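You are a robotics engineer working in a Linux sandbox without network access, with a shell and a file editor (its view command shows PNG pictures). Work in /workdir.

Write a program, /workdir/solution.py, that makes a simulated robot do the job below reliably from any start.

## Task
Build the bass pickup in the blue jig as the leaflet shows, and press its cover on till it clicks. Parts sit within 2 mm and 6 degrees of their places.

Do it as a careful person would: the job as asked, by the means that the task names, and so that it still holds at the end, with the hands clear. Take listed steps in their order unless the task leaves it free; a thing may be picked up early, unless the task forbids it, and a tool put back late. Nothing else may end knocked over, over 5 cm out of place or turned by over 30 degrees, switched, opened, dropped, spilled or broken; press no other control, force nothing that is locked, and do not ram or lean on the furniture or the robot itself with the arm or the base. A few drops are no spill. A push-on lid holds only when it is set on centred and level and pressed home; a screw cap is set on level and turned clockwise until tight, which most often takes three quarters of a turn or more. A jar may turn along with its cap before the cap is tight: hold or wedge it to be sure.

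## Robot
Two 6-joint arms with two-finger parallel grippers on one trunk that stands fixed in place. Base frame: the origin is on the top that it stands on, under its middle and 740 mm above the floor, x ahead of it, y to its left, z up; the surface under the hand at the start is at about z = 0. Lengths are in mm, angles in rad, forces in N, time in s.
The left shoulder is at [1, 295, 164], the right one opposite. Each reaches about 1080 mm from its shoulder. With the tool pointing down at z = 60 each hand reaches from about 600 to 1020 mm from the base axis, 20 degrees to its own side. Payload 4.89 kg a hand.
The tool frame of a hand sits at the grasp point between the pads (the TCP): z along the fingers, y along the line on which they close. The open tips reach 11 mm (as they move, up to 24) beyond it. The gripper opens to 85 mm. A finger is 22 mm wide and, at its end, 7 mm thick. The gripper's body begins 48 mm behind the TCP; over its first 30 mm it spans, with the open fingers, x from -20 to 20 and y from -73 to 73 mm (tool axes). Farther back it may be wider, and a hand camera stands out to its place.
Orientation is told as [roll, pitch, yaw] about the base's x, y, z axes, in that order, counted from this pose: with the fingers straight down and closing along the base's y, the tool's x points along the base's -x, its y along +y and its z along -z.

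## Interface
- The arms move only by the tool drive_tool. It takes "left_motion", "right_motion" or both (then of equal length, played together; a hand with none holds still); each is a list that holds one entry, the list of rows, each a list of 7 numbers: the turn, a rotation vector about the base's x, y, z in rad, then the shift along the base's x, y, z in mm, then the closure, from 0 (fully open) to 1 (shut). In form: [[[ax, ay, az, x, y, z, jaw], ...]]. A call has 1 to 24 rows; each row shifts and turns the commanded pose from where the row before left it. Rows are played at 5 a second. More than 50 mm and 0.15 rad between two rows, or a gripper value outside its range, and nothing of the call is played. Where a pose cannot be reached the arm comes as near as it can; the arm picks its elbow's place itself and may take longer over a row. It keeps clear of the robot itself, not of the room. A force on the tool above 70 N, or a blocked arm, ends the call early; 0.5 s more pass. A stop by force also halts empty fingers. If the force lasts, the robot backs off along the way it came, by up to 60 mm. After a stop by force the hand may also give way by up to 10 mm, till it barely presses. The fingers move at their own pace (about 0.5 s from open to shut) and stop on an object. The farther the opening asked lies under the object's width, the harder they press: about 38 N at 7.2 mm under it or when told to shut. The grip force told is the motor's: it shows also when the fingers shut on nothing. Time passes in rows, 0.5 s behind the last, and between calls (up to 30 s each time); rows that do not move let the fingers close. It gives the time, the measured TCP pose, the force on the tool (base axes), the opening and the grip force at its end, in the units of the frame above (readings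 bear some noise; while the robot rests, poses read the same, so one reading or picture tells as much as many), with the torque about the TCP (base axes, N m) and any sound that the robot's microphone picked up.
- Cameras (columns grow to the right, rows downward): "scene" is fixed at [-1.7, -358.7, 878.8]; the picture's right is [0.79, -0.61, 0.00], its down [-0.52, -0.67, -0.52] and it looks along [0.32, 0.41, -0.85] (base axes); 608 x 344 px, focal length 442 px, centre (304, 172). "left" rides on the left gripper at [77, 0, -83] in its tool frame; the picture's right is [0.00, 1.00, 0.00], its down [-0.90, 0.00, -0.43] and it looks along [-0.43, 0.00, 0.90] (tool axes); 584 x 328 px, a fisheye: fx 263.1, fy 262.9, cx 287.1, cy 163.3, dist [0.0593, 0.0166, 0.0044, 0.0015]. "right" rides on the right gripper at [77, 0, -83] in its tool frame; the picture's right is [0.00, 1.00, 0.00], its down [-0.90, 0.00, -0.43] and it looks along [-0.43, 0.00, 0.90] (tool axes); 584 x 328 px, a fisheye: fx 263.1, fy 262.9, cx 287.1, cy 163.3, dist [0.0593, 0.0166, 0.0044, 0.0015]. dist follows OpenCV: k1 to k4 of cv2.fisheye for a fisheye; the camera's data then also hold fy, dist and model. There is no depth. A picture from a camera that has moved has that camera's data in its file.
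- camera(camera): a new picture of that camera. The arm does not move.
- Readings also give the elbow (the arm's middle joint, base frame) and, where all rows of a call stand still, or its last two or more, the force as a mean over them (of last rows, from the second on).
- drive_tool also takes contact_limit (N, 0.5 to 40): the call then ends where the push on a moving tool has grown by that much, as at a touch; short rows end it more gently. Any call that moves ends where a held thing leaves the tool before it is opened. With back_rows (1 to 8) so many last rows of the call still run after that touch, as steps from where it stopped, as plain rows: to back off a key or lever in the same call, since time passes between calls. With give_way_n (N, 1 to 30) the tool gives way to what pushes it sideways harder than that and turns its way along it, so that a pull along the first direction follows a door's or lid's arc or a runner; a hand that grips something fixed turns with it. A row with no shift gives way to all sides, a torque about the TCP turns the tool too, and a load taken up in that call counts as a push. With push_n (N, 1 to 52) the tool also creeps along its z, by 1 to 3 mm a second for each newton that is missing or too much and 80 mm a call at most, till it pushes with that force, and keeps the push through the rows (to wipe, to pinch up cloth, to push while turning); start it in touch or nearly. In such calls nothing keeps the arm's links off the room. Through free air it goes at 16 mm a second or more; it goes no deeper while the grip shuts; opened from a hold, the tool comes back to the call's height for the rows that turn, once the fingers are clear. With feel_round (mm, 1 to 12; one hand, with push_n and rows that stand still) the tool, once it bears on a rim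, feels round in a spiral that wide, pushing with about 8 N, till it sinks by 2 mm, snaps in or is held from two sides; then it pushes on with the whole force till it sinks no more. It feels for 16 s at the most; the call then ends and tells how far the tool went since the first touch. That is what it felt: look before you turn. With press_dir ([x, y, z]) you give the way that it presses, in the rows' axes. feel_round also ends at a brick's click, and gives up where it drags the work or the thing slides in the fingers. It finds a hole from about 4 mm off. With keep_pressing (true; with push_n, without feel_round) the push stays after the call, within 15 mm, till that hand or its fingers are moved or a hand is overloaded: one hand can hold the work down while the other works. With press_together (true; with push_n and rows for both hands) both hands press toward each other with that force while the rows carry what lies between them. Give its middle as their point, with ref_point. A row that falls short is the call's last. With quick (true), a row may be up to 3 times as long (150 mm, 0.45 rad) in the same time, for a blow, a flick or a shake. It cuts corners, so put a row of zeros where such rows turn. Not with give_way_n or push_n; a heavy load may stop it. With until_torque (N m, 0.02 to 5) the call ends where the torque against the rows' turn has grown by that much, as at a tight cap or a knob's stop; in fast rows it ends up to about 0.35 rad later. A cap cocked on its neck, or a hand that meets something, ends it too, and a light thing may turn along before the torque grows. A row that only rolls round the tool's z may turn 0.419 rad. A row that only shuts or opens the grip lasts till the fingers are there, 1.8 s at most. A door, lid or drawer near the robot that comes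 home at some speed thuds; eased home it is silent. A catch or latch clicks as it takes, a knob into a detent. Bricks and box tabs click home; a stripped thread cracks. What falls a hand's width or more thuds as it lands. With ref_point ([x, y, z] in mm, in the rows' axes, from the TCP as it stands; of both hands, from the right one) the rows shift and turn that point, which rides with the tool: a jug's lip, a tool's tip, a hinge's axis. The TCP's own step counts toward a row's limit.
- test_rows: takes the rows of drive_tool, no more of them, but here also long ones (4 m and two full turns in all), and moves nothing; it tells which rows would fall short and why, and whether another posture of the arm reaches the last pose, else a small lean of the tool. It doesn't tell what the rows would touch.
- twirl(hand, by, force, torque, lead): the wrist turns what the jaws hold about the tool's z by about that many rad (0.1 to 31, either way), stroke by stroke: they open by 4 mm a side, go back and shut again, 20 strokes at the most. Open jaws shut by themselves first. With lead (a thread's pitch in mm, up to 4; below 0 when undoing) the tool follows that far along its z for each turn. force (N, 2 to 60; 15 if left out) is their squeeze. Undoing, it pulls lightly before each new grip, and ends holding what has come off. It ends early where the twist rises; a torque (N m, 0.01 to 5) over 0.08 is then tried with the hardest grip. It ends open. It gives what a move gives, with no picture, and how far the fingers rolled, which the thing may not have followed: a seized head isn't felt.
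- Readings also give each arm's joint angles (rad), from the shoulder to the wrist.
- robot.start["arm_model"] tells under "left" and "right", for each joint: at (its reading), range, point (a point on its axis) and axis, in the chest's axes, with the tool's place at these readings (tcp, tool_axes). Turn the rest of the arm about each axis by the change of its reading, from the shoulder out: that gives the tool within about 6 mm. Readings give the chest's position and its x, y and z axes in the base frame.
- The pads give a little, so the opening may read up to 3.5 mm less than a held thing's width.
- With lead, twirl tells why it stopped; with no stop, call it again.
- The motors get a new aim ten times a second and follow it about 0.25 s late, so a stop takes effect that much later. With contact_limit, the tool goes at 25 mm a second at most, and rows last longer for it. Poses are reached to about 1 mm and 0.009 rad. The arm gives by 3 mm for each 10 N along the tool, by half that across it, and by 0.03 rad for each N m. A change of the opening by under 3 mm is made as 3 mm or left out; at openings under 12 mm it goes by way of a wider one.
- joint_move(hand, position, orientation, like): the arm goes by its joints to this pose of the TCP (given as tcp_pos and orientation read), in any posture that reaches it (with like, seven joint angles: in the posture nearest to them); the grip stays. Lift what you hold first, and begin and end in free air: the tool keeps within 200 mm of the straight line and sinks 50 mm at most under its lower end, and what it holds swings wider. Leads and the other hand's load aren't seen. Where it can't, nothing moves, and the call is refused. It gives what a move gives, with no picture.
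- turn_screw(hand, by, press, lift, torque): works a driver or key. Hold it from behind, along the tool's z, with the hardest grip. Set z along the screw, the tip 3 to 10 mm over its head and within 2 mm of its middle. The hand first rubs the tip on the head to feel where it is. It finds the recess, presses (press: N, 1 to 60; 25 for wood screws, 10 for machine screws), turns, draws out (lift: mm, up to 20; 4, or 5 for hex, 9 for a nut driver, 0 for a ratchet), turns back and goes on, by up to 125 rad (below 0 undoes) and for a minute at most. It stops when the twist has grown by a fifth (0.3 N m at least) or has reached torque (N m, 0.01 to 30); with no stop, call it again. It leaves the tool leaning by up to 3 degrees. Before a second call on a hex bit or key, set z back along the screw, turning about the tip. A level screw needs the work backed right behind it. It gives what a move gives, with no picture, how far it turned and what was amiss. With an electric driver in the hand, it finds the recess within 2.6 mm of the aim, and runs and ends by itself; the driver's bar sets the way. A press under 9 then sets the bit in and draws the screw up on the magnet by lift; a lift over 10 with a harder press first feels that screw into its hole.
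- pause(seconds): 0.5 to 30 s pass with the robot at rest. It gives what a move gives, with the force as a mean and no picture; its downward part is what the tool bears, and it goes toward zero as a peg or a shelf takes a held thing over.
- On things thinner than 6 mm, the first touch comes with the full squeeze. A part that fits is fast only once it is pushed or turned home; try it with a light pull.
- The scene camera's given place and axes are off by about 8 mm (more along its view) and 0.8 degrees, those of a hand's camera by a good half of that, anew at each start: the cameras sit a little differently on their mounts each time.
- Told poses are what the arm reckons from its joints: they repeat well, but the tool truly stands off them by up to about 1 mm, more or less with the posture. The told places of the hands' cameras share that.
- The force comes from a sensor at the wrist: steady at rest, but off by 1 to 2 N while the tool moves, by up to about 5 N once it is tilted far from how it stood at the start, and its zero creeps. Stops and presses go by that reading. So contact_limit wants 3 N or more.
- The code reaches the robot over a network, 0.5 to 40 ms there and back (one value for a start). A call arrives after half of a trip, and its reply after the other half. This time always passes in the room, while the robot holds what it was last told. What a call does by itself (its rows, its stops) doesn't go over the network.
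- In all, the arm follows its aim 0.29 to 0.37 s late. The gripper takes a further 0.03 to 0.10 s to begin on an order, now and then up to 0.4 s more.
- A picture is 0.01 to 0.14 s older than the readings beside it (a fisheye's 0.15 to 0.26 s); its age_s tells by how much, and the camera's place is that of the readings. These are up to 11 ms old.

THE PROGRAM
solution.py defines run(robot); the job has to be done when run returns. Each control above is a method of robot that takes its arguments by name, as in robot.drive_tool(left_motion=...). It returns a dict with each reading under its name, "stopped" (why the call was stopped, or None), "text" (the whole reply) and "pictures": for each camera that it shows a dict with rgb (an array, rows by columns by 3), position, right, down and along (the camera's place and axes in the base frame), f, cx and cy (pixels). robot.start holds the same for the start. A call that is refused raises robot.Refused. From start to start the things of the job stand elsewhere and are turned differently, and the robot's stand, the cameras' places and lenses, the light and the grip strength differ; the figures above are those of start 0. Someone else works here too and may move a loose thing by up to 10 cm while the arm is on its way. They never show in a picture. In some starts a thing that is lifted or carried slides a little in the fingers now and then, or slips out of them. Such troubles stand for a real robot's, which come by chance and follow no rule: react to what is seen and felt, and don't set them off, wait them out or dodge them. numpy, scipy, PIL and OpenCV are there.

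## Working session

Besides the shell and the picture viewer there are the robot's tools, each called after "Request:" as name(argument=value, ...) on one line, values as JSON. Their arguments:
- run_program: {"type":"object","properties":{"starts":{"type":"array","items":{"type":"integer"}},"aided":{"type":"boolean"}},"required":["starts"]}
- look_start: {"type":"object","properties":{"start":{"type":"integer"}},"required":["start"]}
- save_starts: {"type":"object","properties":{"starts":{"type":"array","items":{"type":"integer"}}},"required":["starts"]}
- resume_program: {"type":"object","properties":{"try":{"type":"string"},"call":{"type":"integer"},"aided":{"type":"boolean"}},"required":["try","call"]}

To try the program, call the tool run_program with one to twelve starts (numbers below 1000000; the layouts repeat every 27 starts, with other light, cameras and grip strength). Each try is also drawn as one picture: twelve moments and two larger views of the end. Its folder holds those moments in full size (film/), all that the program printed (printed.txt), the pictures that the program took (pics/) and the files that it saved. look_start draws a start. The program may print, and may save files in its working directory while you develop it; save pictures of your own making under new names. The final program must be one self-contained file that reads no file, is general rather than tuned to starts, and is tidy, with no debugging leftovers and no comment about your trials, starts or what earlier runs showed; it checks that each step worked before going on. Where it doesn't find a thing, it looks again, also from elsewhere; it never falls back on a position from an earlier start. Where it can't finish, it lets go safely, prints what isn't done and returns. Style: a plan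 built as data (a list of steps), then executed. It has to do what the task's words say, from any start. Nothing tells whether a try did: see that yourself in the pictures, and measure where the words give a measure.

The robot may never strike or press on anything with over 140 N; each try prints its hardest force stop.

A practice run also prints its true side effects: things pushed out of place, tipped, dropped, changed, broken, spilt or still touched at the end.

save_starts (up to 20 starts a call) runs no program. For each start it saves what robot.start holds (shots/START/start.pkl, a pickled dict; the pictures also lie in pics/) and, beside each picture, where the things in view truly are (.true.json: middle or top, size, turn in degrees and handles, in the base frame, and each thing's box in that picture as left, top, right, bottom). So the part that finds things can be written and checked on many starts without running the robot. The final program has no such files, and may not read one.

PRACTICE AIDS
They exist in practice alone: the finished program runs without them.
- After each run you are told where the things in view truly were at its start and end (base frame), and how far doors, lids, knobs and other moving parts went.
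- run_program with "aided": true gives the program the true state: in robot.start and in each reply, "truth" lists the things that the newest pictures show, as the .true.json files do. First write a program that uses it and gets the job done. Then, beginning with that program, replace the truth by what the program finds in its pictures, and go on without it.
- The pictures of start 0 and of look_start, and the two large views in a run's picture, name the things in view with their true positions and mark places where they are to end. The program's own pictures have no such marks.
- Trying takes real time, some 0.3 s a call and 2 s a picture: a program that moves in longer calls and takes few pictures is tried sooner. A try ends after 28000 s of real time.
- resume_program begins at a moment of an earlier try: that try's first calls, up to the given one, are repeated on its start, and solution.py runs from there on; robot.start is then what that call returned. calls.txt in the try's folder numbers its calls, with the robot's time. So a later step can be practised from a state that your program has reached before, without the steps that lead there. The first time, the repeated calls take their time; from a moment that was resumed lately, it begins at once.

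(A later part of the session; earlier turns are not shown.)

```bash
cd /workdir && cat src/2_vision.py
```

```text
# ---------------------------------------------------------------- pictures

def camera_frame(picture):
    result = np.eye(4)
    axes = np.array([picture["right"], picture["down"], picture["along"]], float).T
    result[:3, :3] = Rotation.from_matrix(axes).as_matrix()
    result[:3, 3] = picture["position"]
    return result


def tint_of(picture):
    """The colour cast of a camera, from the greys in one of its pictures."""
    logs = np.log(cv2.GaussianBlur(np.asarray(picture["rgb"], np.float32), (0, 0), 1) + 1).reshape(-1, 3)
    logs = logs[(logs.min(1) > 3.5) & (logs.max(1) < 5.5)]
    casts, tint = logs - logs.mean(1, keepdims=True), np.zeros(3, np.float32)
    for radius in (0.25, 0.1, 0.06):
        tint = np.median(np.vstack([[tint], casts[norm(casts - tint, axis=1) < radius]]), 0)
    return np.exp(tint)


class View:
    """A picture with its lens, its place and the hand that shows in it."""

    def __init__(self, picture, arm=None, opening=85.0):
        self.rgb = np.asarray(picture["rgb"], np.float32)
        self.focal = np.array([picture["f"], picture.get("fy", picture["f"])])
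        self.centre = np.array([picture["cx"], picture["cy"]])
        self.bend = np.array(picture["dist"]) if picture.get("model") == "fisheye" else None
        self.told, self.arm, self.fingers = camera_frame(picture), arm, []
        self.slack = np.eye(4)
        self.edge_maps, self.outlines_only = {}, False
        if arm is not None:
            self.rgb = np.minimum(self.rgb / arm.tint, 255 / arm.tint.max())
            self.hand = self.told @ inv(arm.camera)
            grown = np.array(finger_boxes(opening)) + np.array([-1.0, 1.0])[:, None] * [1.2, 0.3, 1.2]
            self.fingers = [Thing(Shape("fingers", grown), self.hand)]

    @property
    def frame(self):
        return self.told if self.arm is None else self.told @ self.arm.mount @ self.slack

    @property
    def eye(self):
        return self.frame[:3, 3]

    def middle(self):
        """The point of the bench in the middle of the part of the picture that no finger hides."""
        way = self.frame[:3, :3] @ [0, -0.15, 1]
        return self.eye - way * self.eye[2] / min(way[2], -0.5)

    def project(self, points):
        place = self.frame
        local = (points - place[:3, 3]) @ place[:3, :3]
        aside = np.hypot(local[..., 0], local[..., 1]) + 1e-9
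        angle = np.arctan2(aside, local[..., 2])
        if self.bend is None:
            radius = np.tan(np.minimum(angle, 1.4))
        else:
            radius = angle * (1 + angle ** 2 * np.polyval(self.bend[::-1], angle ** 2))
        return local[..., :2] * (radius / aside)[..., None] * self.focal + self.centre

    def inside(self, pixels, border=4):
        size = np.array(self.rgb.shape[1::-1])
        within = ((pixels > border) & (pixels < size - 1 - border)).all(-1)
        return within if self.bend is None else within & (norm(pixels - self.centre, axis=-1) < 300)

    def shows(self, points, things=()):
        return self.inside(self.project(points)) & ~hidden(points, self.eye, [*things, *self.fingers])

    def sees(self, points, things=()):
        """Which points it shows, and not behind the cloth."""
        column, row = np.clip(self.project(points).round(), 0, np.array(self.rgb.shape[1::-1]) - 1).astype(int).T
        return self.shows(points, things) & ~self.cloth[row, column]

    def sample(self, pixels, image=None, how=cv2.INTER_LINEAR):
        """The picture's values at a table of pixels."""
        return cv2.remap(self.rgb if image is None else image, pixels.astype(np.float32), None, how,
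                         borderMode=cv2.BORDER_REPLICATE)

    def edge_map(self, blur):
        if blur not in self.edge_maps:
            self.edge_maps[blur] = cv2.GaussianBlur(self.edge_map(0), (0, 0), blur) if blur else edge_map(self.rgb)
        return self.edge_maps[blur]

    def colours(self):
        """The logarithms of the red, the green and the blue."""
        return np.moveaxis(np.log(cv2.GaussianBlur(self.rgb, (0, 0), 1) + 8), 2, 0)

    def cloth(self):
        """Where the picture shows the red cloth."""
        red, green, blue = self.colours()
        return ndimage.binary_opening((red - green > 0.36) & (green - blue < 0.35 * (red - green)), np.ones((5, 5)))

    def blueness(self):
        """The same picture in black and white: white where it is blue."""
        red, _, blue = self.colours()
        result = copy.copy(self)
        result.rgb = np.dstack([np.interp(blue - red, [0.08, 0.2], [0, 255]).astype(np.float32)] * 3)
        result.edge_maps, result.outlines_only = {}, True
        return result

    def without(self, grounds, things):
        """The same picture, blind to the cloth, to things and to the known edges and empty holes of
        what they lie on."""
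        blind = self.cloth.astype(np.uint8)
        for thing in [*things, *self.fingers]:
            for solid in thing.shape.boxes if thing not in grounds else ():
                pixels = self.project(apply(thing.frame, skin([solid], 15)))
                cv2.fillConvexPoly(blind, cv2.convexHull(pixels.round().astype(np.int32)), 1)
        known = np.zeros(blind.shape + (2,), np.float32)
        for ground in grounds:
            for hole in ground.shape.holes:
                _, pixels, normals = trace(self, ground.frame, ring(*hole, POLE_RADIUS + 0.15, 16))
                clear = edge_support(self, pixels + np.array([-1, 0, 1])[:, None, None] * normals, normals, 0).max(0)
                if ndimage.uniform_filter1d(clear, 4, mode="wrap").min() > 0.5:
                    cv2.fillConvexPoly(blind, cv2.convexHull(pixels.round().astype(np.int32)), 1)
            _, pixels, normals = trace(self, ground.frame, visible_edges(ground, self, grounds[1:])[0])
            for pixel, normal in zip(pixels, normals):
                ends = [tuple(int(16 * v) for v in pixel + 4 * side * normal[::-1] * [-1, 1]) for side in SIDES]
                cv2.line(known, *ends, (normal[0] ** 2 - normal[1] ** 2, 2 * normal[0] * normal[1]), 3, shift=4)
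        edges = self.edge_map(0) * (1 - cv2.dilate(blind, np.ones((5, 5))))[..., None]
        result = copy.copy(self)
        result.edge_maps = {0: edges * ((unit(edges) * known).sum(2, keepdims=True) < 0.7)}
        return result


def edge_map(rgb):
    """For each pixel an edge's doubled direction, of length 1 for a clear edge and 0 for none."""
    image = cv2.GaussianBlur(np.log(rgb + 25), (0, 0), 0.8)
    across, down = (cv2.Sobel(image, -1, dx, 1 - dx, scale=1 / 8) for dx in (1, 0))
    doubled = np.dstack([(across ** 2 - down ** 2).sum(2), 2 * (across * down).sum(2)])
    return doubled / (norm(doubled, axis=2, keepdims=True) + 0.035 ** 2)


def facing(shape, frames, eye):
    """The frames of a round shape turned about its axis, and end for end, to face the eye."""
    if not shape.round:
        return frames
    toward = eye - frames[..., :3, 3]
    axis = frames[..., :3, 2] * np.sign((frames[..., :3, 2] * toward).sum(-1, keepdims=True))
    side = unit(np.cross(axis, toward))
    result = frames.copy()
    result[..., :3, :3] = np.stack([np.cross(side, axis), side, axis], -1)
    return result


def trace(view, frames, edges):
    """Edge samples as points in space, as pixels and as unit normals in the picture."""
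    points = apply(frames, edges[:, :3])
    pixels = view.project(points)
    along = unit(view.project(apply(frames, edges[:, :3] + 0.1 * edges[:, 3:6])) - pixels)
    return points, pixels, along[..., ::-1] * [-1, 1]


def visible_edges(thing, view, others):
    place = facing(thing.shape, thing.frame, view.eye)
    screens = [other for other in others if other is not thing] + ([] if thing.shape.round else [thing])
    points = apply(place, thing.shape.edges[:, :3])
    shown = view.shows(points, screens)
    if view.outlines_only:
        shown &= ~hidden(2 * points - view.eye, view.eye, [thing])
    return thing.shape.edges[shown], place


def find_edges(view, pixels, normals, reach):
    """How far along each normal the picture's edge lies, and how clear it is (0 to 1)."""
    offsets = np.arange(-reach - 1, reach + 1.01, 0.25)
    along = normals[:, ::-1] * [-1, 1]
    profile = np.mean([view.sample((pixels + side * along)[:, None] + normals[:, None] * offsets[:, None],
                                   how=cv2.INTER_CUBIC) for side in (-1.2, 0, 1.2)], 0)
    slope, offsets = norm(profile[:, 6:] - profile[:, :-6], axis=2) / 1.5, offsets[3:-3]
    peaks = (slope[:, 1:-1] >= slope[:, :-2]) & (slope[:, 1:-1] > slope[:, 2:])
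    merit = peaks * slope[:, 1:-1] * np.exp(-0.5 * (offsets[1:-1] / reach) ** 2)
    best, rows = merit.argmax(1) + 1, np.arange(len(pixels))
    before, top, after = (slope[rows, best + k] for k in (-1, 0, 1))
    fine = np.clip(0.5 * (before - after) / np.minimum(before - 2 * top + after, -1e-6), -1, 1)
    level = top / (norm(profile[rows, best + 3], axis=1) + 60)
    return offsets[best] + 0.25 * fine, np.clip((level - 0.015) / 0.035, 0, 1) * (merit.max(1) > 0)


def crowded(pixels, normals, all_pixels, all_normals):
    """Which samples have a parallel edge so near that the two blur into one."""
    apart = all_pixels[None] - pixels[:, None]
    across = abs((apart * normals[:, None]).sum(2))
    parallel = abs(normals @ all_normals.T) > 0.96
    return (parallel & (across > 0.5) & (across < 2.4) & (norm(apart, axis=2) < 7)).any(1)


def measure(group, view, others, reach):
    """Compare the drawings of things with a picture: points, their misses in pixels, weights and
    the change of each miss with a shift of its point."""
    traced = []
    for thing in group:
        edges, place = visible_edges(thing, view, [*group, *others])
        traced.append((*trace(view, place, edges), edges[:, 6]))
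    points, pixels, normals, shares = (np.concatenate(column) for column in zip(*traced))
    if not len(points):
        return points, np.zeros(0), np.zeros(0), points
    miss, weight = find_edges(view, pixels, normals, reach)
    weight = weight * shares * np.where(crowded(pixels, normals, pixels, normals), 0.3, 1)
    slopes = np.stack([((view.project(points + 0.01 * axis) - pixels) * normals).sum(1) / 0.01
                       for axis in np.eye(3)], 1)
    return points, miss, weight, slopes


def levers(place, points, slopes):
    """How the misses change as the points are nudged in the axes of a frame."""
    return np.hstack([slopes @ place[:3, :3], np.cross(points - place[:3, 3], slopes) @ place[:3, :3]])


def trust(miss, weight, reach):
    return weight / (1 + (miss / max(0.4, reach / 4)) ** 2)


def fit(group, views, spread, others=(), reaches=(2.5, 2, 1.5, 1.25, 1.25), expected=None):
    """Move things, as one piece, onto the edges in the pictures. `spread` tells how far the first
    may lie from where it is expected, along and about its own axes."""
    lead = group[0]
    expected = lead.frame if expected is None else expected
    stiffness = 1 / np.array(spread, float) ** 2
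    for reach in reaches:
        matrix, vector = np.diag(stiffness), stiffness * step_between(lead.frame, expected)
        for view in views:
            points, miss, weight, slopes = measure(group, view, others, reach)
            rows = levers(lead.frame, points, slopes)
            weighted = rows.T * trust(miss, weight, reach)
            matrix, vector = matrix + weighted @ rows, vector + weighted @ miss
        shift(group, lead.frame @ nudge(np.linalg.solve(matrix, vector)))


def shift(group, new_frame):
    """Put the first thing of a group at a new frame and take the others along."""
    change = new_frame @ inv(group[0].frame)
    for thing in group:
        thing.frame = change @ thing.frame


def agreement(group, views, others=(), within=1.0):
    """The share of the visible edges of things that the pictures bear out to within some pixels, on
    their poorer way: lengthwise or crosswise."""
    found, count = np.zeros(2), np.zeros(2)
    for thing, view in itertools.product(group, views):
        edges, place = visible_edges(thing, view, others)
        if len(edges):
            _, pixels, normals = trace(view, place, edges)
            miss, weight = find_edges(view, pixels, normals, within + 0.5)
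            parallel = edge_support(view, pixels[None], normals[None], 0)[0] > 0.1
            found += ((abs(miss) < within) * np.minimum(2 * weight, 1) * parallel) @ edges[:, 3:5] ** 2
            count += (edges[:, 3:5] ** 2).sum(0)
    return (found / np.maximum(count, 0.25 * (group[0].shape.edges[:, 3:5] ** 2).sum(0))).min()


def edge_support(view, pixels, normals, blur):
    doubled = view.sample(pixels, view.edge_map(blur))
    return (doubled[..., 0] * (normals[..., 0] ** 2 - normals[..., 1] ** 2)
            + doubled[..., 1] * 2 * normals[..., 0] * normals[..., 1])


def support(thing, frames, views, others, blur, most=120):
    """For each of many frames near a thing's own, how well its edges would lie on the pictures'."""
    total = np.zeros(len(frames))
    for view in views:
        edges, _ = visible_edges(thing, view, others)
        if len(edges):
            picked = edges[np.linspace(0, len(edges) - 1, min(most, len(edges))).astype(int)]
            _, pixels, normals = trace(view, facing(thing.shape, frames, view.eye), picked)
            total += edge_support(view, pixels, normals, blur) @ picked[:, 6] * len(edges) / len(picked)
    return total


def home_in(thing, views, spread, others=(), rounds=4, tries=700):
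    """Search round a thing's frame, ever more narrowly, for the one that the pictures support best."""
    random = np.random.default_rng(0)
    spread = np.array(spread, float)
    middle, scatter = np.zeros(6), np.diag(spread ** 2)
    for blur in np.geomspace(2.0, 0.7, rounds).round(1):
        steps = random.multivariate_normal(middle, scatter, tries)
        steps[0] = middle
        merit = support(thing, thing.frame @ nudge(steps), views, others, blur)
        best = steps[np.argsort(-merit)[:tries // 35]]
        middle = best[0]
        scatter = (best - middle).T @ (best - middle) / len(best) + np.diag((0.04 * spread) ** 2)
    thing.frame = thing.frame @ nudge(middle)


def calibrate(arm, views, targets, others, reaches):
    """Find how the camera truly sits on its mount, from views of things that stand on the bench."""
    stiffness = 1 / np.r_[[8, 8, 8, 0.02, 0.02, 0.02], np.tile([20, 20, 0.01, 1e-5, 1e-5, 0.1], len(targets)),
                          np.tile([0.3, 0.3, 0.3, 0.0012, 0.0012, 0.0012], len(views))] ** 2
    for reach in reaches:
        state = np.concatenate([step_between(np.eye(4), arm.mount), np.zeros(6 * len(targets))]
                               + [step_between(np.eye(4), view.slack) for view in views])
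        matrix, vector = np.diag(stiffness), -stiffness * state
        for (k, view), (j, target) in itertools.product(enumerate(views), enumerate(targets)):
            points, miss, weight, slopes = measure([target], view, [*targets, *others], reach)
            rows = np.zeros((len(points), len(state) // 6, 6))
            rows[:, 0] = -levers(view.frame, points, slopes)
            rows[:, 1 + j] = levers(target.frame, points, slopes)
            rows[:, 1 + len(targets) + k] = rows[:, 0] * (reach <= 4)
            rows = rows.reshape(len(points), len(state))
            weighted = rows.T * trust(miss, weight, reach)
            matrix, vector = matrix + weighted @ rows, vector + weighted @ miss
        steps = iter(nudge(np.linalg.solve(matrix, vector).reshape(-1, 6)))
        arm.mount = arm.mount @ next(steps)
        for target in targets:
            target.frame = target.frame @ next(steps)
        for view in views:
            view.slack = view.slack @ next(steps)


class Chart:
    """A level grid, onto which pictures are laid to search them at a true scale."""

    def __init__(self, middle, half, cell):
        self.xs, self.ys = (np.arange(-h, h + cell / 2, cell) + m for m, h in zip(middle, half))
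        self.cell = cell

    def points(self, z):
        x, y = np.meshgrid(self.xs, self.ys, indexing="ij")
        return np.dstack([x, y, np.full(x.shape, float(z))])

    def lay(self, view, z, things=()):
        """The picture as it would look from straight above, and where it tells anything."""
        points = self.points(z)
        coarse = points[::4, ::4]
        clear = view.shows(coarse.reshape(-1, 3), things).reshape(coarse.shape[:2])
        clear = np.kron(ndimage.binary_erosion(clear, border_value=1), np.ones((4, 4), bool))
        return view.sample(view.project(points), how=cv2.INTER_CUBIC).clip(0, 255), clear[:len(self.xs), :len(self.ys)]

    def stamp(self, points, values, size):
        """A square kernel with values put at level offsets from its middle."""
        half = int(size / self.cell) + 2
        kernel = np.zeros((2 * half + 1, 2 * half + 1), np.float32)
        cells = np.round(points[:, :2] / self.cell).astype(int) + half
        np.add.at(kernel, tuple(cells.T), values)
        return kernel

    def peaks(self, merit, least, apart, most):
        """The cells of the highest separate peaks."""
        tops = (merit == ndimage.maximum_filter(merit, 2 * int(apart / self.cell) + 1)) & (merit > least)
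        return sorted(zip(*np.nonzero(tops)), key=lambda cell: -merit[cell])[:most]


def slide(image, kernel):
    return cv2.filter2D(image, -1, kernel, borderType=cv2.BORDER_CONSTANT)


def match_outline(shape, view, chart, foot):
    """The likeliest level frames of a shape in one picture, by its top edges. Those that run
    crosswise count as much as those that run lengthwise, however few they are."""
    top = np.bincount(np.round(shape.edges[:, 2]).astype(int)).argmax()
    edges = shape.edges[abs(shape.edges[:, 2] - top) < 1]
    weights = (edges[:, 3:5] ** 2 / (edges[:, 3:5] ** 2).sum(0)).mean(1)
    image, clear = chart.lay(view, foot + top)
    clear = clear & view.sample(view.project(chart.points(foot + top)), view.edge_map(0)).any(2)
    doubled = cv2.GaussianBlur(edge_map(image) * clear[..., None], (0, 0), 1.0)
    size, yaws, merits = norm(edges[:, :2], axis=1).max(), np.arange(0, np.pi, 0.06), []
    for yaw in yaws:
        points = apply(frame(yaw=yaw), edges[:, :3])
        turn = 2 * (np.arctan2(edges[:, 4], edges[:, 3]) + yaw)
        merits.append(slide(doubled[..., 0], chart.stamp(points, np.cos(turn) * weights, size))
                      - slide(doubled[..., 1], chart.stamp(points, np.sin(turn) * weights, size)))
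    merit, best = np.max(merits, 0), np.argmax(merits, 0)
    return [(merit[i, j], frame(chart.xs[i], chart.ys[j], foot, yaw=yaws[best[i, j]]))
            for i, j in chart.peaks(merit, 0.2, 10, 8)]


def find_trays(views):
    """The bench's frame, roughly, from where the pictures show two wooden trays; else None."""
    chart = Chart((380, 0), (330, 750), 5)
    wood, seen = 0, 0
    for view in views:
        image, clear = chart.lay(view, TRAY_TOP)
        red, green, blue = np.moveaxis(np.log(image + 5), 2, 0)
        warm = red - blue - np.percentile((red - blue)[clear], 35) if clear.any() else red * 0
        wood = wood + clear * ((warm > 0.35) & (green - blue > 0.45 * (red - blue)))
        seen = seen + clear
    vote = (np.minimum(1.5 * wood / np.maximum(seen, 1), 1) - 0.3 * (seen > 0)).astype(np.float32)
    grid = Chart((0, 0), (160, 315), 5).points(TRAY_TOP - 1).reshape(-1, 3)
    gap = gaps(grid, [Thing(TRAYS, np.eye(4))])
    values = np.where(gap < 0, 1.0, np.where(gap < 25, -1.0, 0.0)) / (gap < 0).sum()
    merit = slide(vote, chart.stamp(grid, values, 320))
    merit[chart.xs < 220] = 0
    for i, j in chart.peaks(merit, 0.25, 100, 1):
        return frame(chart.xs[i], chart.ys[j])
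    return None


def find_blue_jig(views, chart, screens):
    """The jig's frame, give or take half a turn, from where the pictures show its blue; else None."""
    views = [view.blueness() for view in views]
    blue, seen = 0, 0
    for image, clear in (chart.lay(view, 15, screens) for view in views):
        blue, seen = blue + clear * (image[..., 0] / 127.5 - 1), seen + clear
    vote = (blue / np.maximum(seen, 1)).astype(np.float32)
    grid = Chart((0, 0), (110, 75), chart.cell).points(0).reshape(-1, 3)
    out = (abs(grid[:, :2]) - JIG.high[:2]).max(1)
    margin, around = (out < -2) & (out > -18), (out > 6) & (out < 22)
    values, yaws = (margin / margin.sum() - around / around.sum()) / 2, np.arange(0, np.pi, 0.06)
    merits = [slide(vote, chart.stamp(apply(frame(yaw=yaw), grid), values, 140)) for yaw in yaws]
    for i, j in chart.peaks(np.max(merits, 0), 0.72, 100, 1):
        jig = Thing(JIG, frame(chart.xs[i], chart.ys[j], yaw=yaws[np.argmax(merits, 0)[i, j]]))
        fit([jig], views, (8, 8, 0.01, 1e-5, 1e-5, 0.08), screens, (12, 8, 6, 4, 3))
        return jig.frame
    return None
```

```bash
cd /workdir && ls runs/028_start139 runs/028_start139/film | head -60; grep -v 'test:' runs/028_start139/log.txt | grep -v '^   #' | tail -30
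```

```text
runs/028_start139:
calls.txt
film
film.png
log.txt
o076_confirm.jpg
o099_confirm.jpg
o108_sight.jpg
o111_sight.jpg
o124_seat.jpg
o127_confirm.jpg
o136_sight.jpg
o139_sight.jpg
o153_seat.jpg
o156_confirm.jpg
pics
printed.txt
solution.py
state00.pkl
state01.pkl
state02.pkl
vlog.pkl

runs/028_start139/film:
00_0s.png
01_20s.png
02_36s.png
03_57s.png
04_101s.png
05_121s.png
06_135s.png
07_162s.png
08_191s.png
09_226s.png
10_252s.png
11_299s.png
 sight #108 grip [  0.44   0.16 -16.12   0.01   0.09  -0.04] ag 0.86 jig [ 326.93  -35.67    0.33    0.03   -0.01 -165.06] 0.84 off seat [  0.95 -84.73  26.21   0.2    0.18 179.78]
 sight #111 grip [  0.35   0.14 -15.97   0.02   0.03  -0.07] ag 0.92 jig [ 326.97  -35.02    0.09    0.     -0.02 -165.16] 0.79 off seat [  0.32   0.21  12.68   0.19   0.1  179.8 ]
 insert True (0, 0) err [ 0.37 -0.04 -0.65] [-0.21 -0.16  0.33] lowest 0.0
 tamp True [-0.69]
 seat #124 True [ 0.02 -0.14 -0.    0.   -0.    0.11] 0.96
== 1 far spacer after call 124 t=183.3 cpu=45
 grasp right at [347.72 139.95  14.11   0.03  -0.18  89.95] cost 0.7 [347.73 139.87  40.34   0.03  -0.18  89.95] 24.0 36.0 True
 confirm #127 spacer True [347.77 139.85  14.02   0.02  -0.1   89.85] 0.99
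 sight #136 grip [  0.35   0.11 -25.66  -0.02   0.07   0.1 ] ag 0.74 jig [ 326.81  -35.01   -0.18    0.01   -0.   -165.07] 0.81 off seat [  -0.49    0.3    40.21   -0.17   -0.18 -179.75]
 sight #139 grip [  0.36   0.12 -25.65  -0.01   0.05   0.12] ag 0.8 jig [ 326.92  -35.17   -0.09    0.     -0.01 -165.1 ] 0.95 off seat [ -0.31   0.18  25.17  -0.15  -0.24 179.8 ]
 insert True (0, 0) err [ 0.19 -0.   -0.17] [ 0.22  0.04 -0.12] lowest 0.0
 tamp True [0.08]
 seat #153 True [ 0.3   0.14 -0.   -0.    0.   -0.19] 0.99
== 2 near spacer after call 153 t=223.1 cpu=46
 grasp right at [391.95 139.79  13.95  -0.1    0.04  89.98] cost 0.7 [391.91 139.81  40.17  -0.1    0.04  89.98] 24.0 36.0 True
 confirm #156 spacer True [391.81 139.75  13.99  -0.1    0.01  89.96] 0.92
 DROP at row 9
!! near spacer: the spacer slipped out of the fingers
 tamp False [2.17 1.97 1.77]
 seek spacer missing 0 tumbled [324.38  26.42   4.86 -27.98  -0.02  14.79] 0.97
 search spacer [323.83 -23.15  71.09] missing 0 [array([324.38,  26.42,   4.86, -27.98,  -0.02,  14.79])]
 grasp right at [324.38  26.42   4.86 -27.98  -0.02  14.79] NONE
 review spacer missing 0 poles missing 0
 grasp right at [324.38  26.42   4.86 -27.98  -0.02  14.79] NONE
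 grasp right at [324.38  26.42   4.86 -27.98  -0.02  14.79] NONE
 grasp right at [324.38  26.42   4.86 -27.98  -0.02  14.79] NONE
 grasp right at [324.38  26.42   4.86 -27.98  -0.02  14.79] NONE
!! Stopped: there is no spacer that a hand can take
!! Not done: near spacer, far magnet, near magnet, far coil, near coil, far pole piece 1, far pole piece 2, far pole piece 3, far pole piece 4, far pole piece 5, near pole piece 1, near pole piece 2, near pole piece 3, near pole piece 4, near pole piece 5, cover
END calls 186 cpu 67 MB 350
```

```bash
cd /workdir && grep -v 'test:' runs/028_start154/log.txt | awk '/^== 16/{f=1} f' | head -150 | cut -c1-220
```

```text
== 16 near pole piece 5 after call 686 t=1000.0 cpu=158
 grasp right at [344.31 187.39  30.01   0.    42.06  94.01] NONE
   #688 r n14 d [ 80.76  68.57 -34.18]  -> [377.7 187.6  95.8] [ -2 -98  -5] F [ 0.4 -0.1 -1.3] w 85.0  
   #691 r n14 d [-33.52  33.41  -0.18]  -> [343.4 221.1  95.7] [   3  -96 1563] F [ 0.7 -0.3 -1.3] w 85.0  
   #694 r n24 d [  0.38 -67.1   -0.14]  -> [343.7 154.2  95.6] [   -2   -96 -1571] F [ 0.5  0.3 -1.2] w 85.0  
   #695 r n1 d [0. 0. 0.]  -> [343.7 154.2  95.6] [   -2   -96 -1569] F [ 0.2  0.3 -1.1] w 85.0  
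 inspect True [342.13 179.21  41.93   0.     0.     0.  ]
 review pole piece missing 0 poles missing 0
   #698 r n14 d [ 2.94 25.24 20.49]  -> [345.9 179.7 116.3] [-3  0 -5] F [ 0.   0.  -1.3] w 20.3  
 grasp right at [342.13 179.21  41.93   0.     0.     0.  ] cost 3.0 [347.13 179.21  70.83   0.     0.     0.  ] 9.5 20.5 True
 confirm #699 pole piece False [342.13 179.21  41.93   0.     0.     0.  ] 0.03
!! near pole piece 5: the pole piece is no longer where it was
   #700 r n3 d [ 0.  0. 25.]  -> [345.8 179.3 141.2] [-3 -2 -5] F [ 0.3  0.5 -1.3] w 20.3  
   #702 r n4 d [ 19.52  -0.08 -21.27]  -> [365.9 179.4 120.5] [  2 248  -4] F [ 0.7  0.2 -1.2] w 85.0  
   #705 r n14 d [-3.84 88.78 -0.22]  -> [362.5 267.9 119.8] [   4  250 1573] F [ 0.6  0.2 -1.3] w 85.0  
   #708 r n24 d [  -0.02 -177.68   -0.01]  -> [361.9  91.  120.1] [   -2   253 -1566] F [-0.2 -0.2 -0.7] w 85.0  
   #709 r n1 d [0. 0. 0.]  -> [361.9  91.1 120. ] [   -2   253 -1564] F [-0.2 -0.1 -0.5] w 85.0  
   #712 r n15 d [100.    88.68  10.47]  -> [462.2 179.3 129.7] [-2 -4 -2] F [ 0.3 -0.2 -1.6] w 85.0  
   #715 r n16 d [-119.93 -143.92  -10.36]  -> [341.7  34.8 120.7] [    0   253 -1571] F [ 0.7  0.8 -0.8] w 85.0  
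   #718 r n14 d [-36.06 144.07  -0.28]  -> [305.9 179.3 120.2] [  0 253   0] F [ 1.1  0.4 -0.3] w 85.0  
   #721 r n14 d [ 36.17 143.82  -0.13]  -> [341.6 322.9 120.2] [   5  251 1571] F [ 0.6  0.1 -1.4] w 85.0  
   #724 r n16 d [ -9.99 -33.94 -41.93]  -> [331.8 289.5  78.2] [   3 -105    3] F [-0.4  0.6 -0.8] w 85.0  
   #727 r n14 d [-33.5   33.35  -0.07]  -> [298.5 322.9  78.3] [  -2  -96 1569] F [ 0.3  0.  -0.4] w 85.0  
 inspect True [298.46 289.54  12.75  90.     0.  ]
 search pole piece [342.13 179.21  41.93] missing 0 [array([298.46, 289.54,  12.75,  90.  ,   0.  ])]
   #732 r n14 d [  0.01 -33.13   2.59]  -> [298.4 289.6  80.7] [-2 -2  2] F [ 0.3  0.8 -1.4] w 20.7  
 grasp right at [298.46 289.54  12.75  90.     0.  ] cost 27.4 [298.46 289.54  35.65   0.     0.     0.  ] 9.5 20.5 False
 confirm #733 pole piece True [298.46 289.54  12.75  90.     0.  ] 0.61
   #734 r n1 d [  0.02  -0.13 -20.02]  -> [298.3 289.8  60.9] [-2 -2  2] F [ 0.5  0.1 -0.9] w 20.7  
   #735 r n5 d [  0.05  -0.11 -18.08] co=5 -> [298.3 289.5  42.6] [-2 -2  2] F [ 0.6  0.4 -0.7] w 20.7  
   #736 r n6 d [ 0.05 -0.02 -6.99] co=4.0 -> [298.3 289.6  36.5] [-2 -2  2] F [ 0.1 -0.3 -0.7] w 20.7  
   #737 r n1 d [0. 0. 0.]  -> [298.4 289.6  36.6] [7 0 2] F [ 0.8  0.7 -0.8] w 8.2  
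   #738 r n3 d [0. 0. 8.]  -> [298.  289.1  43.3] [4 0 3] F [ 0.2  0.4 -3.2] w 8.2  
   #739 r n3 d [ 0.  0. 32.]  -> [298.1 289.   76.2] [9 0 2] F [ 0.2  0.3 -1.2] w 0.0 stopped in row 3 (right hand): the held thing left the tool; the commanded pose is now the measured one 
!! near pole piece 5: the pole piece slipped out of the fingers
   #740 r n3 d [ 0.  0. 25.]  -> [298.1 288.9 101.1] [7 0 2] F [ 0.4  0.3 -0.9] w 0.0  
   #742 r n4 d [23.92  0.39 -3.41]  -> [322.1 289.   98.7] [  3 246   3] F [ 0.8 -0.6 -1.1] w 85.0  
   #745 r n19 d [-41.98  73.17  -0.28]  -> [280.  362.4  98. ] [  -3  252 2354] F [ 0.5  0.  -1.6] w 85.0  
   #748 r n24 d [  31.6  -134.03   -0.06]  -> [310.8 228.   98. ] [   4  249 -894] F [ 0.8  0.4 -0.6] w 85.0  
   #749 r n7 d [  6.58 -27.92  -0.01]  -> [317.3 200.1  97.8] [   -2   251 -1567] F [0.4 0.3 0.1] w 85.0  
   #752 r n16 d [ 13.05  93.85 -19.82]  -> [330.  294.4  78.5] [   2 -101   -4] F [ 0.2  0.3 -1.3] w 85.0  
   #755 r n14 d [-33.25  33.41  -0.16]  -> [296.1 327.5  77.8] [   0 -101 1567] F [ 0.7 -0.2 -1.1] w 85.0  
 inspect True [297.31 293.97  12.75  90.     0.  ]
 search pole piece [298.16 289.32  52.35] missing 0 [array([297.31, 293.97,  12.75,  90.  ,   0.  ])]
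   #760 r n14 d [  0.26 -33.65   2.74]  -> [296.  294.2  80. ] [ 0  0 -3] F [ 0.3  0.3 -0.8] w 20.3  
 grasp right at [297.31 293.97  12.75  90.     0.  ] cost 27.4 [297.31 293.97  35.65   0.     0.     0.  ] 9.5 20.5 False
 confirm #761 pole piece True [297.31 293.97  12.75  90.     0.  ] 0.49
   #762 r n1 d [  0.39  -0.17 -19.81]  -> [296.3 293.3  60.4] [-2  0 -2] F [ 0.1  0.3 -0.9] w 20.3  
   #763 r n5 d [  0.3    0.17 -17.93] co=5 -> [297.4 293.5  42.8] [ 0  0 -2] F [ 0.4  0.  -0.7] w 20.3  
   #764 r n6 d [-0.03  0.11 -7.05] co=4.0 -> [297.3 293.5  35.7] [ 0  0 -2] F [ 0.2  0.6 -0.1] w 20.3  
   #765 r n1 d [0. 0. 0.]  -> [297.2 293.7  35.8] [2 0 7] F [-0.1  1.  -0.6] w 8.2  
   #766 r n3 d [0. 0. 8.]  -> [297.1 294.1  43.5] [-4  0  6] F [ 0.3  0.2 -3.1] w 8.2  
   #767 r n3 d [ 0.  0. 32.]  -> [297.7 293.8  76.9] [0 0 7] F [-0.4  0.2 -1.2] w 0.0 stopped in row 3 (right hand): the held thing left the tool; the commanded pose is now the measured one 
!! near pole piece 5: the pole piece slipped out of the fingers
   #768 r n3 d [ 0.  0. 25.]  -> [297.6 293.7 101.7] [0 0 7] F [ 0.4  0.3 -1.6] w 0.0  
   #770 r n4 d [24.    0.17 -4.08]  -> [321.9 293.9  98.2] [ -4 248  -2] F [ 0.6  0.1 -0.2] w 85.0  
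   #773 r n19 d [-42.01  73.08  -0.13]  -> [278.8 366.4  97.3] [   2  251 2356] F [ 0.2  0.1 -1.3] w 85.0  
   #776 r n24 d [  31.8  -133.89    0.11]  -> [310.8 232.6  97.7] [   5  250 -895] F [0.3 0.  0.4] w 85.0  
   #777 r n7 d [  6.63 -27.89   0.02]  -> [316.9 204.5  98. ] [   -1   249 -1577] F [-0.2  0.  -0.7] w 85.0  
   #780 r n16 d [ 13.24  90.58 -19.88]  -> [329.6 296.1  77.7] [  -4 -101    2] F [ 0.1  0.2 -1.2] w 85.0  
   #783 r n14 d [-33.17  33.28   0.08]  -> [296.  329.6  77.6] [   0 -103 1574] F [ 0.8  0.2 -0.7] w 85.0  
 inspect True [297.13 295.41  12.75  90.     0.  ]
 search pole piece [297.81 293.91  53.85] missing 0 [array([297.13, 295.41,  12.75,  90.  ,   0.  ])]
   #788 r n14 d [  0.23 -33.72   2.8 ]  -> [295.7 295.8  80.1] [   0    1 3136] F [ 0.2  0.9 -1.1] w 20.7  
 grasp right at [297.13 295.41  12.75  90.     0.  ] cost 27.4 [297.13 295.41  35.65   0.     0.   180.  ] 9.5 20.5 False
 confirm #789 pole piece True [297.13 295.41  12.75  90.     0.  ] 0.3
   #790 r n1 d [  0.43  -0.01 -19.84]  -> [296.3 295.4  60.7] [    2     0 -3138] F [-0.2 -0.2 -1.1] w 20.7  
   #791 r n5 d [  0.25   0.03 -18.02] co=5 -> [296.4 295.5  42.8] [    2     0 -3138] F [ 0.  -0.3 -0.6] w 20.7  
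   #792 r n6 d [ 0.22  0.   -7.05] co=4.0 -> [296.1 295.6  35.7] [    2     0 -3138] F [ 0.3  0.1 -0.9] w 20.7  
   #793 r n1 d [0. 0. 0.]  -> [296.  295.6  35.8] [   2    0 3138] F [ 0.1  0.  -0.4] w 8.2  
   #794 r n3 d [0. 0. 8.]  -> [296.2 295.4  43.6] [   5    0 3137] F [-0.1 -0.6 -3.2] w 8.2  
   #795 r n3 d [ 0.  0. 32.]  -> [296.5 295.4  76.1] [   2    0 3136] F [ 0.1  0.  -1.1] w 0.0 stopped in row 3 (right hand): the held thing left the tool; the commanded pose is now the measured one 
!! near pole piece 5: the pole piece slipped out of the fingers
   #796 r n3 d [ 0.  0. 25.]  -> [296.  295.1 101.4] [   2    0 3136] F [ 0.2  0.  -0.8] w 0.0  
   #798 r n24 d [24.14 -0.04 -3.29]  -> [320.8 295.4  98.6] [ -2 237 122] F [ 0.8 -0.5 -0.7] w 84.6  
   #799 r n3 d [ 1.01 -0.   -0.14]  -> [321.2 295.3  98.2] [ -3 248  -3] F [ 0.7  0.1 -0.3] w 84.6  
   #802 r n19 d [-41.85  73.06  -0.13]  -> [278.5 368.6  98.2] [   3  251 2356] F [ 0.3  0.  -1.6] w 84.6  
   #805 r n24 d [  31.83 -134.1    -0.11]  -> [310.1 233.7  98.6] [  -3  251 -897] F [ 0.3 -0.4 -0.1] w 84.6  
   #806 r n7 d [  6.63 -27.94  -0.02]  -> [316.7 205.7  98.3] [    0   253 -1569] F [ 0.2  0.4 -0.4] w 84.6  
   #809 r n16 d [ 14.07  91.11 -19.97]  -> [330.2 297.4  78.9] [  2 -97  -5] F [ 0.6 -0.3 -1.4] w 84.6  
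   #812 r n14 d [-33.15  33.44  -0.28]  -> [297.3 330.9  79.3] [  -4  -99 1571] F [ 0.6  0.2 -0.8] w 84.6  
 inspect True [297.96 297.42  12.75  90.    -2.01]
 search pole piece [297.63 295.24  53.05] missing 0 [array([297.96, 297.42,  12.75,  90.  ,  -2.01])]
   #816 r n14 d [  0.21 -33.38   2.29]  -> [297.1 296.7  81.3] [   2   -3 3104] F [-0.1 -0.1 -0.9] w 20.7  
 grasp right at [297.96 297.42  12.75  90.    -2.01] cost 27.4 [297.96 297.42  35.65   0.     0.   177.99] 9.5 20.5 False
 confirm #817 pole piece True [298.13 297.24  12.75  90.    -2.01] 0.08
   #818 r n1 d [  0.44   0.15 -20.2 ]  -> [297.2 297.3  60.7] [   4   -5 3104] F [ 0.3  0.1 -1. ] w 20.3  
   #819 r n5 d [  0.28   0.01 -18.02] co=5 -> [298.3 297.2  43.2] [   2   -3 3104] F [-0.5 -0.1 -0.6] w 20.3  
   #820 r n6 d [-0.05  0.04 -7.17] co=4.0 -> [297.6 297.2  36.5] [   0    4 3103] F [ 0.1  0.7 -0.7] w 20.3  
   #821 r n1 d [0. 0. 0.]  -> [297.5 297.3  36.6] [   0    4 3107] F [ 0.2  0.3 -0.7] w 8.2  
   #822 r n3 d [0. 0. 8.]  -> [297.4 297.   44.3] [   3    3 3103] F [ 0.  -0.2 -2.9] w 8.2  
   #823 r n3 d [ 0.  0. 32.]  -> [298.1 297.3  75.9] [  -2    5 3103] F [ 0.4  0.3 -1.5] w 0.0 stopped in row 3 (right hand): the held thing left the tool; the commanded pose is now the measured one 
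!! near pole piece 5: the pole piece slipped out of the fingers
   #824 r n3 d [ 0.  0. 25.]  -> [297.7 297.  100.6] [   0    3 3103] F [ 0.2 -0.2 -0.4] w 0.0  
   #826 r n24 d [24.63  0.03 -3.05]  -> [322.  297.   98.3] [ -3 246  -2] F [ 1.1 -0.5 -0.1] w 85.0  
   #827 r n2 d [0. 0. 0.]  -> [322.1 297.   98.5] [ -2 246   2] F [ 0.6 -0.1 -0.3] w 85.0  
   #830 r n19 d [-41.78  73.15  -0.22]  -> [279.9 370.1  98.7] [   2  253 2353] F [ 0.6 -0.2 -1.5] w 85.0  
   #833 r n24 d [  31.76 -133.98   -0.23]  -> [311.1 235.5  98.2] [  -2  248 -894] F [0.4 0.4 0.2] w 85.0  
   #834 r n7 d [  6.62 -27.91  -0.05]  -> [317.4 207.9  98.6] [    0   251 -1566] F [ 0.1 -0.2 -0.7] w 85.0  
   #837 r n16 d [ 13.21  93.71 -20.06]  -> [330.1 301.7  78.8] [   2 -101    2] F [ 0.3 -0.7 -0.9] w 85.0  
   #840 r n14 d [-33.09  33.55  -0.25]  -> [296.4 334.9  78.8] [  -3  -98 1567] F [ 0.  -0.3 -0.2] w 85.0  
 inspect True [297.76 301.89  12.75  90.    -2.01]
 search pole piece [298.76 297.22  52.05] missing 0 [array([297.76, 301.89,  12.75,  90.  ,  -2.01])]
   #844 r n14 d [  0.19 -33.37   2.44]  -> [296.  301.4  81.1] [  -4   -4 3105] F [ 0.2 -0.3 -0.8] w 20.7  
 grasp right at [297.76 301.89  12.75  90.    -2.01] cost 27.4 [297.76 301.89  35.65   0.     0.   177.99] 9.5 20.5 False
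 confirm #845 pole piece True [297.76 301.72  12.75  90.    -4.01] 0.08
   #846 r n1 d [  0.53   0.08 -20.14]  -> [297.  301.7  61. ] [   5    0 3105] F [ 0.5 -0.2 -1.6] w 20.7  
   #847 r n5 d [  0.23   0.04 -18.11] co=5 -> [297.1 301.7  43.2] [   5    0 3105] F [ 1.1 -0.1 -1.2] w 20.7  
   #848 r n6 d [ 0.2   0.04 -7.17] co=4.0 -> [297.2 301.9  35.9] [   5    0 3105] F [ 0.4  0.  -0.2] w 20.7  
   #849 r n1 d [0. 0. 0.]  -> [297.1 301.8  35.7] [  -3   -2 3105] F [ 0.1  0.2 -0.3] w 8.2  
   #850 r n3 d [0. 0. 8.]  -> [296.9 301.5  44. ] [   0   -4 3105] F [ 0.2  0.1 -3.2] w 8.2  
   #851 r n3 d [ 0.  0. 32.]  -> [297.4 301.4  76.4] [  -3   -2 3105] F [ 0.1 -0.1 -0.5] w 0.0 stopped in row 3 (right hand): the held thing left the tool; the commanded pose is now the measured one 
!! near pole piece 5: the pole piece slipped out of the fingers
   #852 r n3 d [ 0.  0. 25.]  -> [296.9 301.4 101.2] [  -3   -2 3105] F [ 0.1 -0.6 -1.1] w 0.0  
   #854 r n24 d [24.67 -0.04 -3.58]  -> [321.4 301.6  98.9] [  2 251   0] F [ 0.9 -0.2 -0.3] w 84.6  
   #855 r n2 d [0. 0. 0.]  -> [321.3 301.6  98.9] [  2 251   2] F [ 1.3  0.2 -0.4] w 84.6  
   #858 r n19 d [-41.75  73.01  -0.34]  -> [279.1 375.   99.5] [  -2  255 2356] F [ 0.2 -0.3 -1.2] w 84.6  
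   #861 r n24 d [  31.78 -134.18   -0.43]  -> [310.5 240.   99. ] [   2  246 -894] F [-0.2 -0.2 -0.5] w 84.6  
   #862 r n7 d [  6.62 -27.95  -0.09]  -> [316.5 212.1  99.1] [   -3   250 -1573] F [-0.1 -0.3 -0.2] w 84.6  
   #865 r n16 d [ 56.95  91.34 -20.21]  -> [373.5 302.8  79.2] [   2 -100    2] F [ 0.1 -0.1 -1.3] w 84.6  
   #868 r n14 d [-33.21  33.75  -0.38]  -> [340.2 336.9  79.2] [  -2  -99 1567] F [ 0.3 -0.4 -0.5] w 84.6  
 inspect True [341.38 302.99  12.75  90.    -5.73]
 search pole piece [298.06 301.34  53.45] missing 0 [array([341.38, 302.99,  12.75,  90.  ,  -5.73])]
   #873 r n14 d [  0.59 -34.11   2.32]  -> [340.3 303.5  81.6] [   3    0 3042] F [ 0.1  0.1 -1.2] w 20.7  
 grasp right at [341.38 302.99  12.75  90.    -5.73] cost 27.4 [341.38 302.99  35.65   0.     0.   174.27] 9.5 20.5 False
 confirm #874 pole piece True [341.56 303.49  12.75  90.    -2.01] 0.31
   #875 r n1 d [  0.51   0.45 -20.29]  -> [340.3 303.5  61.3] [   5    0 3042] F [ 0.   0.  -0.5] w 20.7  
   #876 r n5 d [  0.38   0.03 -18.2 ] co=5 -> [341.6 303.6  43.7] [  -4   -4 3042] F [-0.2 -0.5 -0.6] w 20.7  
   #877 r n6 d [-0.01 -0.   -7.32] co=4.0 -> [341.4 303.8  35.9] [  -4   -4 3042] F [ 0.3 -0.2 -0.5] w 20.7  
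   #878 r n1 d [0. 0. 0.]  -> [341.2 303.8  35.9] [  -3   -4 3045] F [-0.2 -0.3 -0.7] w 8.2  
   #879 r n3 d [0. 0. 8.]  -> [341.2 303.2  43. ] [   0   -3 3042] F [ 0.7  0.  -2.7] w 8.2  
   #880 r n3 d [ 0.  0. 32.]  -> [340.8 303.9  76.4] [  -2    0 3042] F [ 0.1 -0.1 -1.1] w 0.0 stopped in row 3 (right hand): the held thing left the tool; the commanded pose is now the measured one 
!! near pole piece 5: the pole piece slipped out of the fingers
   #881 r n3 d [ 0.  0. 25.]  -> [341.  303.8 101.3] [  -3   -2 3042] F [ 0.1  0.  -1.1] w 0.0  
   #883 r n24 d [24.27 -0.06 -3.62]  -> [364.7 303.7  95.9] [  0 251  -2] F [ 0.9 -0.5 -0.7] w 85.0  
   #884 r n2 d [0. 0. 0.]  -> [364.6 303.7  95.9] [  0 251   2] F [ 1.  -0.3 -0.7] w 85.0  
   #887 r n19 d [-41.78  73.12   0.56]  -> [322.5 377.   95.9] [  -2  246 2356] F [-0.1 -0.2 -1.6] w 85.0  
   #890 r n24 d [  31.73 -134.07    0.46]  -> [353.4 242.7  95.8] [   0  253 -892] F [ 0.5 -0.6 -0.2] w 85.0  
   #891 r n7 d [  6.61 -27.93   0.1 ]  -> [359.7 214.7  96.1] [    0   248 -1571] F [ 0.3 -0.2 -0.7] w 85.0  
   #894 r n16 d [-28.88  91.47 -14.56]  -> [330.8 305.8  82.3] [  -4 -101    3] F [-0.4 -0.1 -0.8] w 85.0  
   #897 r n14 d [-33.18  33.64   0.12]  -> [297.3 339.6  82.1] [  -2  -98 1569] F [ 0.4 -0.1 -0.8] w 85.0  
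 inspect True [292.12 306.79  12.75  90.    -5.73]
 search pole piece [341.27 303.79  53.25] missing 0 [array([292.12, 306.79,  12.75,  90.  ,  -5.73])]
   #900 r n14 d [ -5.97 -32.96  -1.87]  -> [291.  307.1  79.5] [  -2   -2 3044] F [ 0.2 -0.2 -0.5] w 19.9  
 grasp right at [292.12 306.79  12.75  90.    -5.73] cost 27.4 [292.12 306.79  35.65   0.     0.   174.27] 9.5 20.5 False
 confirm #901 pole piece True [291.94 306.79  12.75  90.    -5.73] 0.61
   #902 r n1 d [  0.17   0.01 -19.66]  -> [291.2 306.5  60.5] [  -2   -2 3042] F [-0.3 -0.2 -0.8] w 19.9  
   #903 r n5 d [  0.23   0.12 -17.96] co=5 -> [291.  307.   41.9] [  -2   -2 3042] F [ 0.2 -0.7 -0.2] w 19.9  
   #904 r n6 d [ 0.29 -0.03 -6.78] co=4.0 -> [292.1 307.   35.4] [   7    2 3042] F [ 0.1 -0.4 -0.2] w 19.9  
   #905 r n1 d [0. 0. 0.]  -> [292.1 307.   35.5] [   7    2 3042] F [ 0.3 -0.9 -0.2] w 8.2  
```

```bash
cd /workdir && ls runs/028_start154/*.jpg | tail -20; grep -v 'test:' runs/028_start154/log.txt | grep -v '^   #' | awk '/^== 11/{f=1} f' | head -40 | cut -c1-200; python - <<'E'
import cv2,numpy as np
ims=[cv2.imread(f'runs/028_start154/{n}') for n in ('o699_confirm.jpg','o733_confirm.jpg')]
cv2.imwrite('v/a.png',np.vstack(ims))
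E
```

```text
runs/028_start154/o590_seat.jpg
runs/028_start154/o593_confirm.jpg
runs/028_start154/o602_sight.jpg
runs/028_start154/o605_sight.jpg
runs/028_start154/o614_seat.jpg
runs/028_start154/o619_confirm.jpg
runs/028_start154/o649_confirm.jpg
runs/028_start154/o665_confirm.jpg
runs/028_start154/o674_sight.jpg
runs/028_start154/o677_sight.jpg
runs/028_start154/o686_seat.jpg
runs/028_start154/o699_confirm.jpg
runs/028_start154/o733_confirm.jpg
runs/028_start154/o761_confirm.jpg
runs/028_start154/o789_confirm.jpg
runs/028_start154/o817_confirm.jpg
runs/028_start154/o845_confirm.jpg
runs/028_start154/o874_confirm.jpg
runs/028_start154/o901_confirm.jpg
runs/028_start154/o952_confirm.jpg
== 11 far pole piece 5 after call 467 t=644.1 cpu=68
 grasp right at [ 320.06 -149.55   17.5     0.      0.      0.  ] cost 0.9 [ 320.06 -149.55   46.4     0.      0.    -90.  ] 9.5 20.5 True
 confirm #470 pole piece True [ 320.06 -148.73   17.5     0.      0.      0.  ] 0.71
 gauge shift [ 1.   -0.09  0.01 -0.02 -0.43  0.  ]
 sight #479 grip [  1.28   0.02 -28.69  -0.02  -0.72   0.  ] ag 0.35 jig [309.73 134.16  -0.23  -0.    -0.   -89.96] 0.88 off seat [-79.47  29.56  41.03  -0.34  -0.55  -0.4 ]
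 DROP at row 0
!! far pole piece 5: the pole piece slipped out of the fingers
 inspect True [344.31 187.39  30.01   0.    42.06  94.01]
 search pole piece [336.48 139.21  82.81] missing 0 [array([344.31, 187.39,  30.01,   0.  ,  42.06,  94.01])]
 grasp right at [344.31 187.39  30.01   0.    42.06  94.01] NONE
 grasp right at [ 268.41 -183.2     9.5     0.      0.      0.  ] cost 0.9 [ 268.41 -183.2    38.4     0.      0.    -90.  ] 9.5 20.5 True
 confirm #505 pole piece True [ 268.76 -182.03    9.5     0.      0.      0.  ] 0.56
 gauge shift [ 1.08  0.12 -0.   -0.    0.12 -0.  ]
 sight #514 grip [  1.17   0.22 -28.8   -0.     0.01  -0.  ] ag 0.5 jig [309.67 134.44  -0.19  -0.    -0.01 -89.82] 0.86 off seat [-78.85  29.62  41.24  -0.27   0.28   0.01]
 sight #517 grip [  1.17   0.22 -28.8   -0.     0.01  -0.  ] ag 0.54 jig [309.63 134.09  -0.44   0.01  -0.   -90.17] 0.84 off seat [-0.93  0.44 20.04 -0.01 -0.1   0.36]
 insert True (0, 0) err [ 0.11 -0.06  0.54] [-0.13 -0.1  -0.15] lowest 0.0
 seat #526 True [ 0. -0. -0. -0.  0. -0.] [0.25 0.  ]
== 12 near pole piece 1 after call 526 t=733.9 cpu=84
 grasp right at [344.31 187.39  30.01   0.    42.06  94.01] NONE
 grasp right at [211.38 -71.05  18.25   0.    11.46 -52.45] cost 10.9 [214.58 -75.21  44.13   0.    11.46 -52.45] 9.5 20.5 False
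 confirm #529 pole piece True [211.21 -71.05  18.25  -0.    11.46 -50.44] 0.68
 set_down [213.79  45.35  66.59   0.11   0.1  -45.01]
 grasp right at [344.31 187.39  30.01   0.    42.06  94.01] NONE
 grasp right at [213.49  45.86   9.5    0.     0.   -44.97] cost 0.9 [213.49  45.86  38.4    0.     0.   -45.  ] 9.5 20.5 True
 confirm #545 pole piece True [211.47  46.88   9.5    0.     0.     0.  ] 0.6
 gauge shift [ 0.69 -0.02 -0.02  0.   -0.44 -0.  ]
 sight #554 grip [  0.75   0.09 -29.32   0.    -0.44  -0.  ] ag 0.58 jig [309.6  134.09  -0.3    0.    -0.01 -90.14] 0.85 off seat [ -7.88 -27.73  40.71  -0.18  -0.29   0.03]
 sight #557 grip [  0.75   0.09 -29.32   0.    -0.44  -0.  ] ag 0.56 jig [309.61 134.04  -0.37   0.01   0.01 -90.24] 0.88 off seat [-0.07  0.41 19.33  0.05  0.35  0.19]
 insert True (0, 0) err [-0.59  0.38  0.34] [ 0.17 -0.16 -0.33] lowest 0.0
 seat #566 True [-0.  0. -0. -0.  0.  0.] [ 0.29 -1.  ]
== 13 near pole piece 2 after call 566 t=803.0 cpu=105
 grasp right at [344.31 187.39  30.01   0.    42.06  94.01] NONE
 grasp right at [ 167.23 -167.7     9.5     0.      0.      0.  ] cost 3.0 [ 169.43 -162.4    37.82    0.    -11.46 -112.5 ] 9.5 20.5 True
 confirm #569 pole piece True [ 167.56 -168.2     9.5     0.      0.      0.  ] 0.58
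 gauge shift [-0.48  0.02 -0.06 -0.01 -0.44  0.  ]
 sight #578 grip [ -0.27   0.12 -29.18  -0.01  10.96   0.  ] ag 0.43 jig [309.65 133.71   0.16  -0.01  -0.   -90.1 ] 0.89 off seat [-26.43 -27.97  40.06  -0.13  -0.69  -0.14]
 sight #581 grip [ -0.27   0.12 -29.18  -0.01  10.96   0.  ] ag 0.59 jig [309.94 133.78  -0.06  -0.01   0.03 -90.04] 0.78 off seat [ 0.15 -0.05 20.15  0.22 -0.07 -0.24]
 insert True (0, 0) err [0.12 0.37 1.25] [-0.12  0.05  0.12] lowest 1.5
 seat #590 True [ 0.  0. -0. -0.  0. -0.] [0.35 0.  ]
== 14 near pole piece 3 after call 590 t=843.0 cpu=116
```

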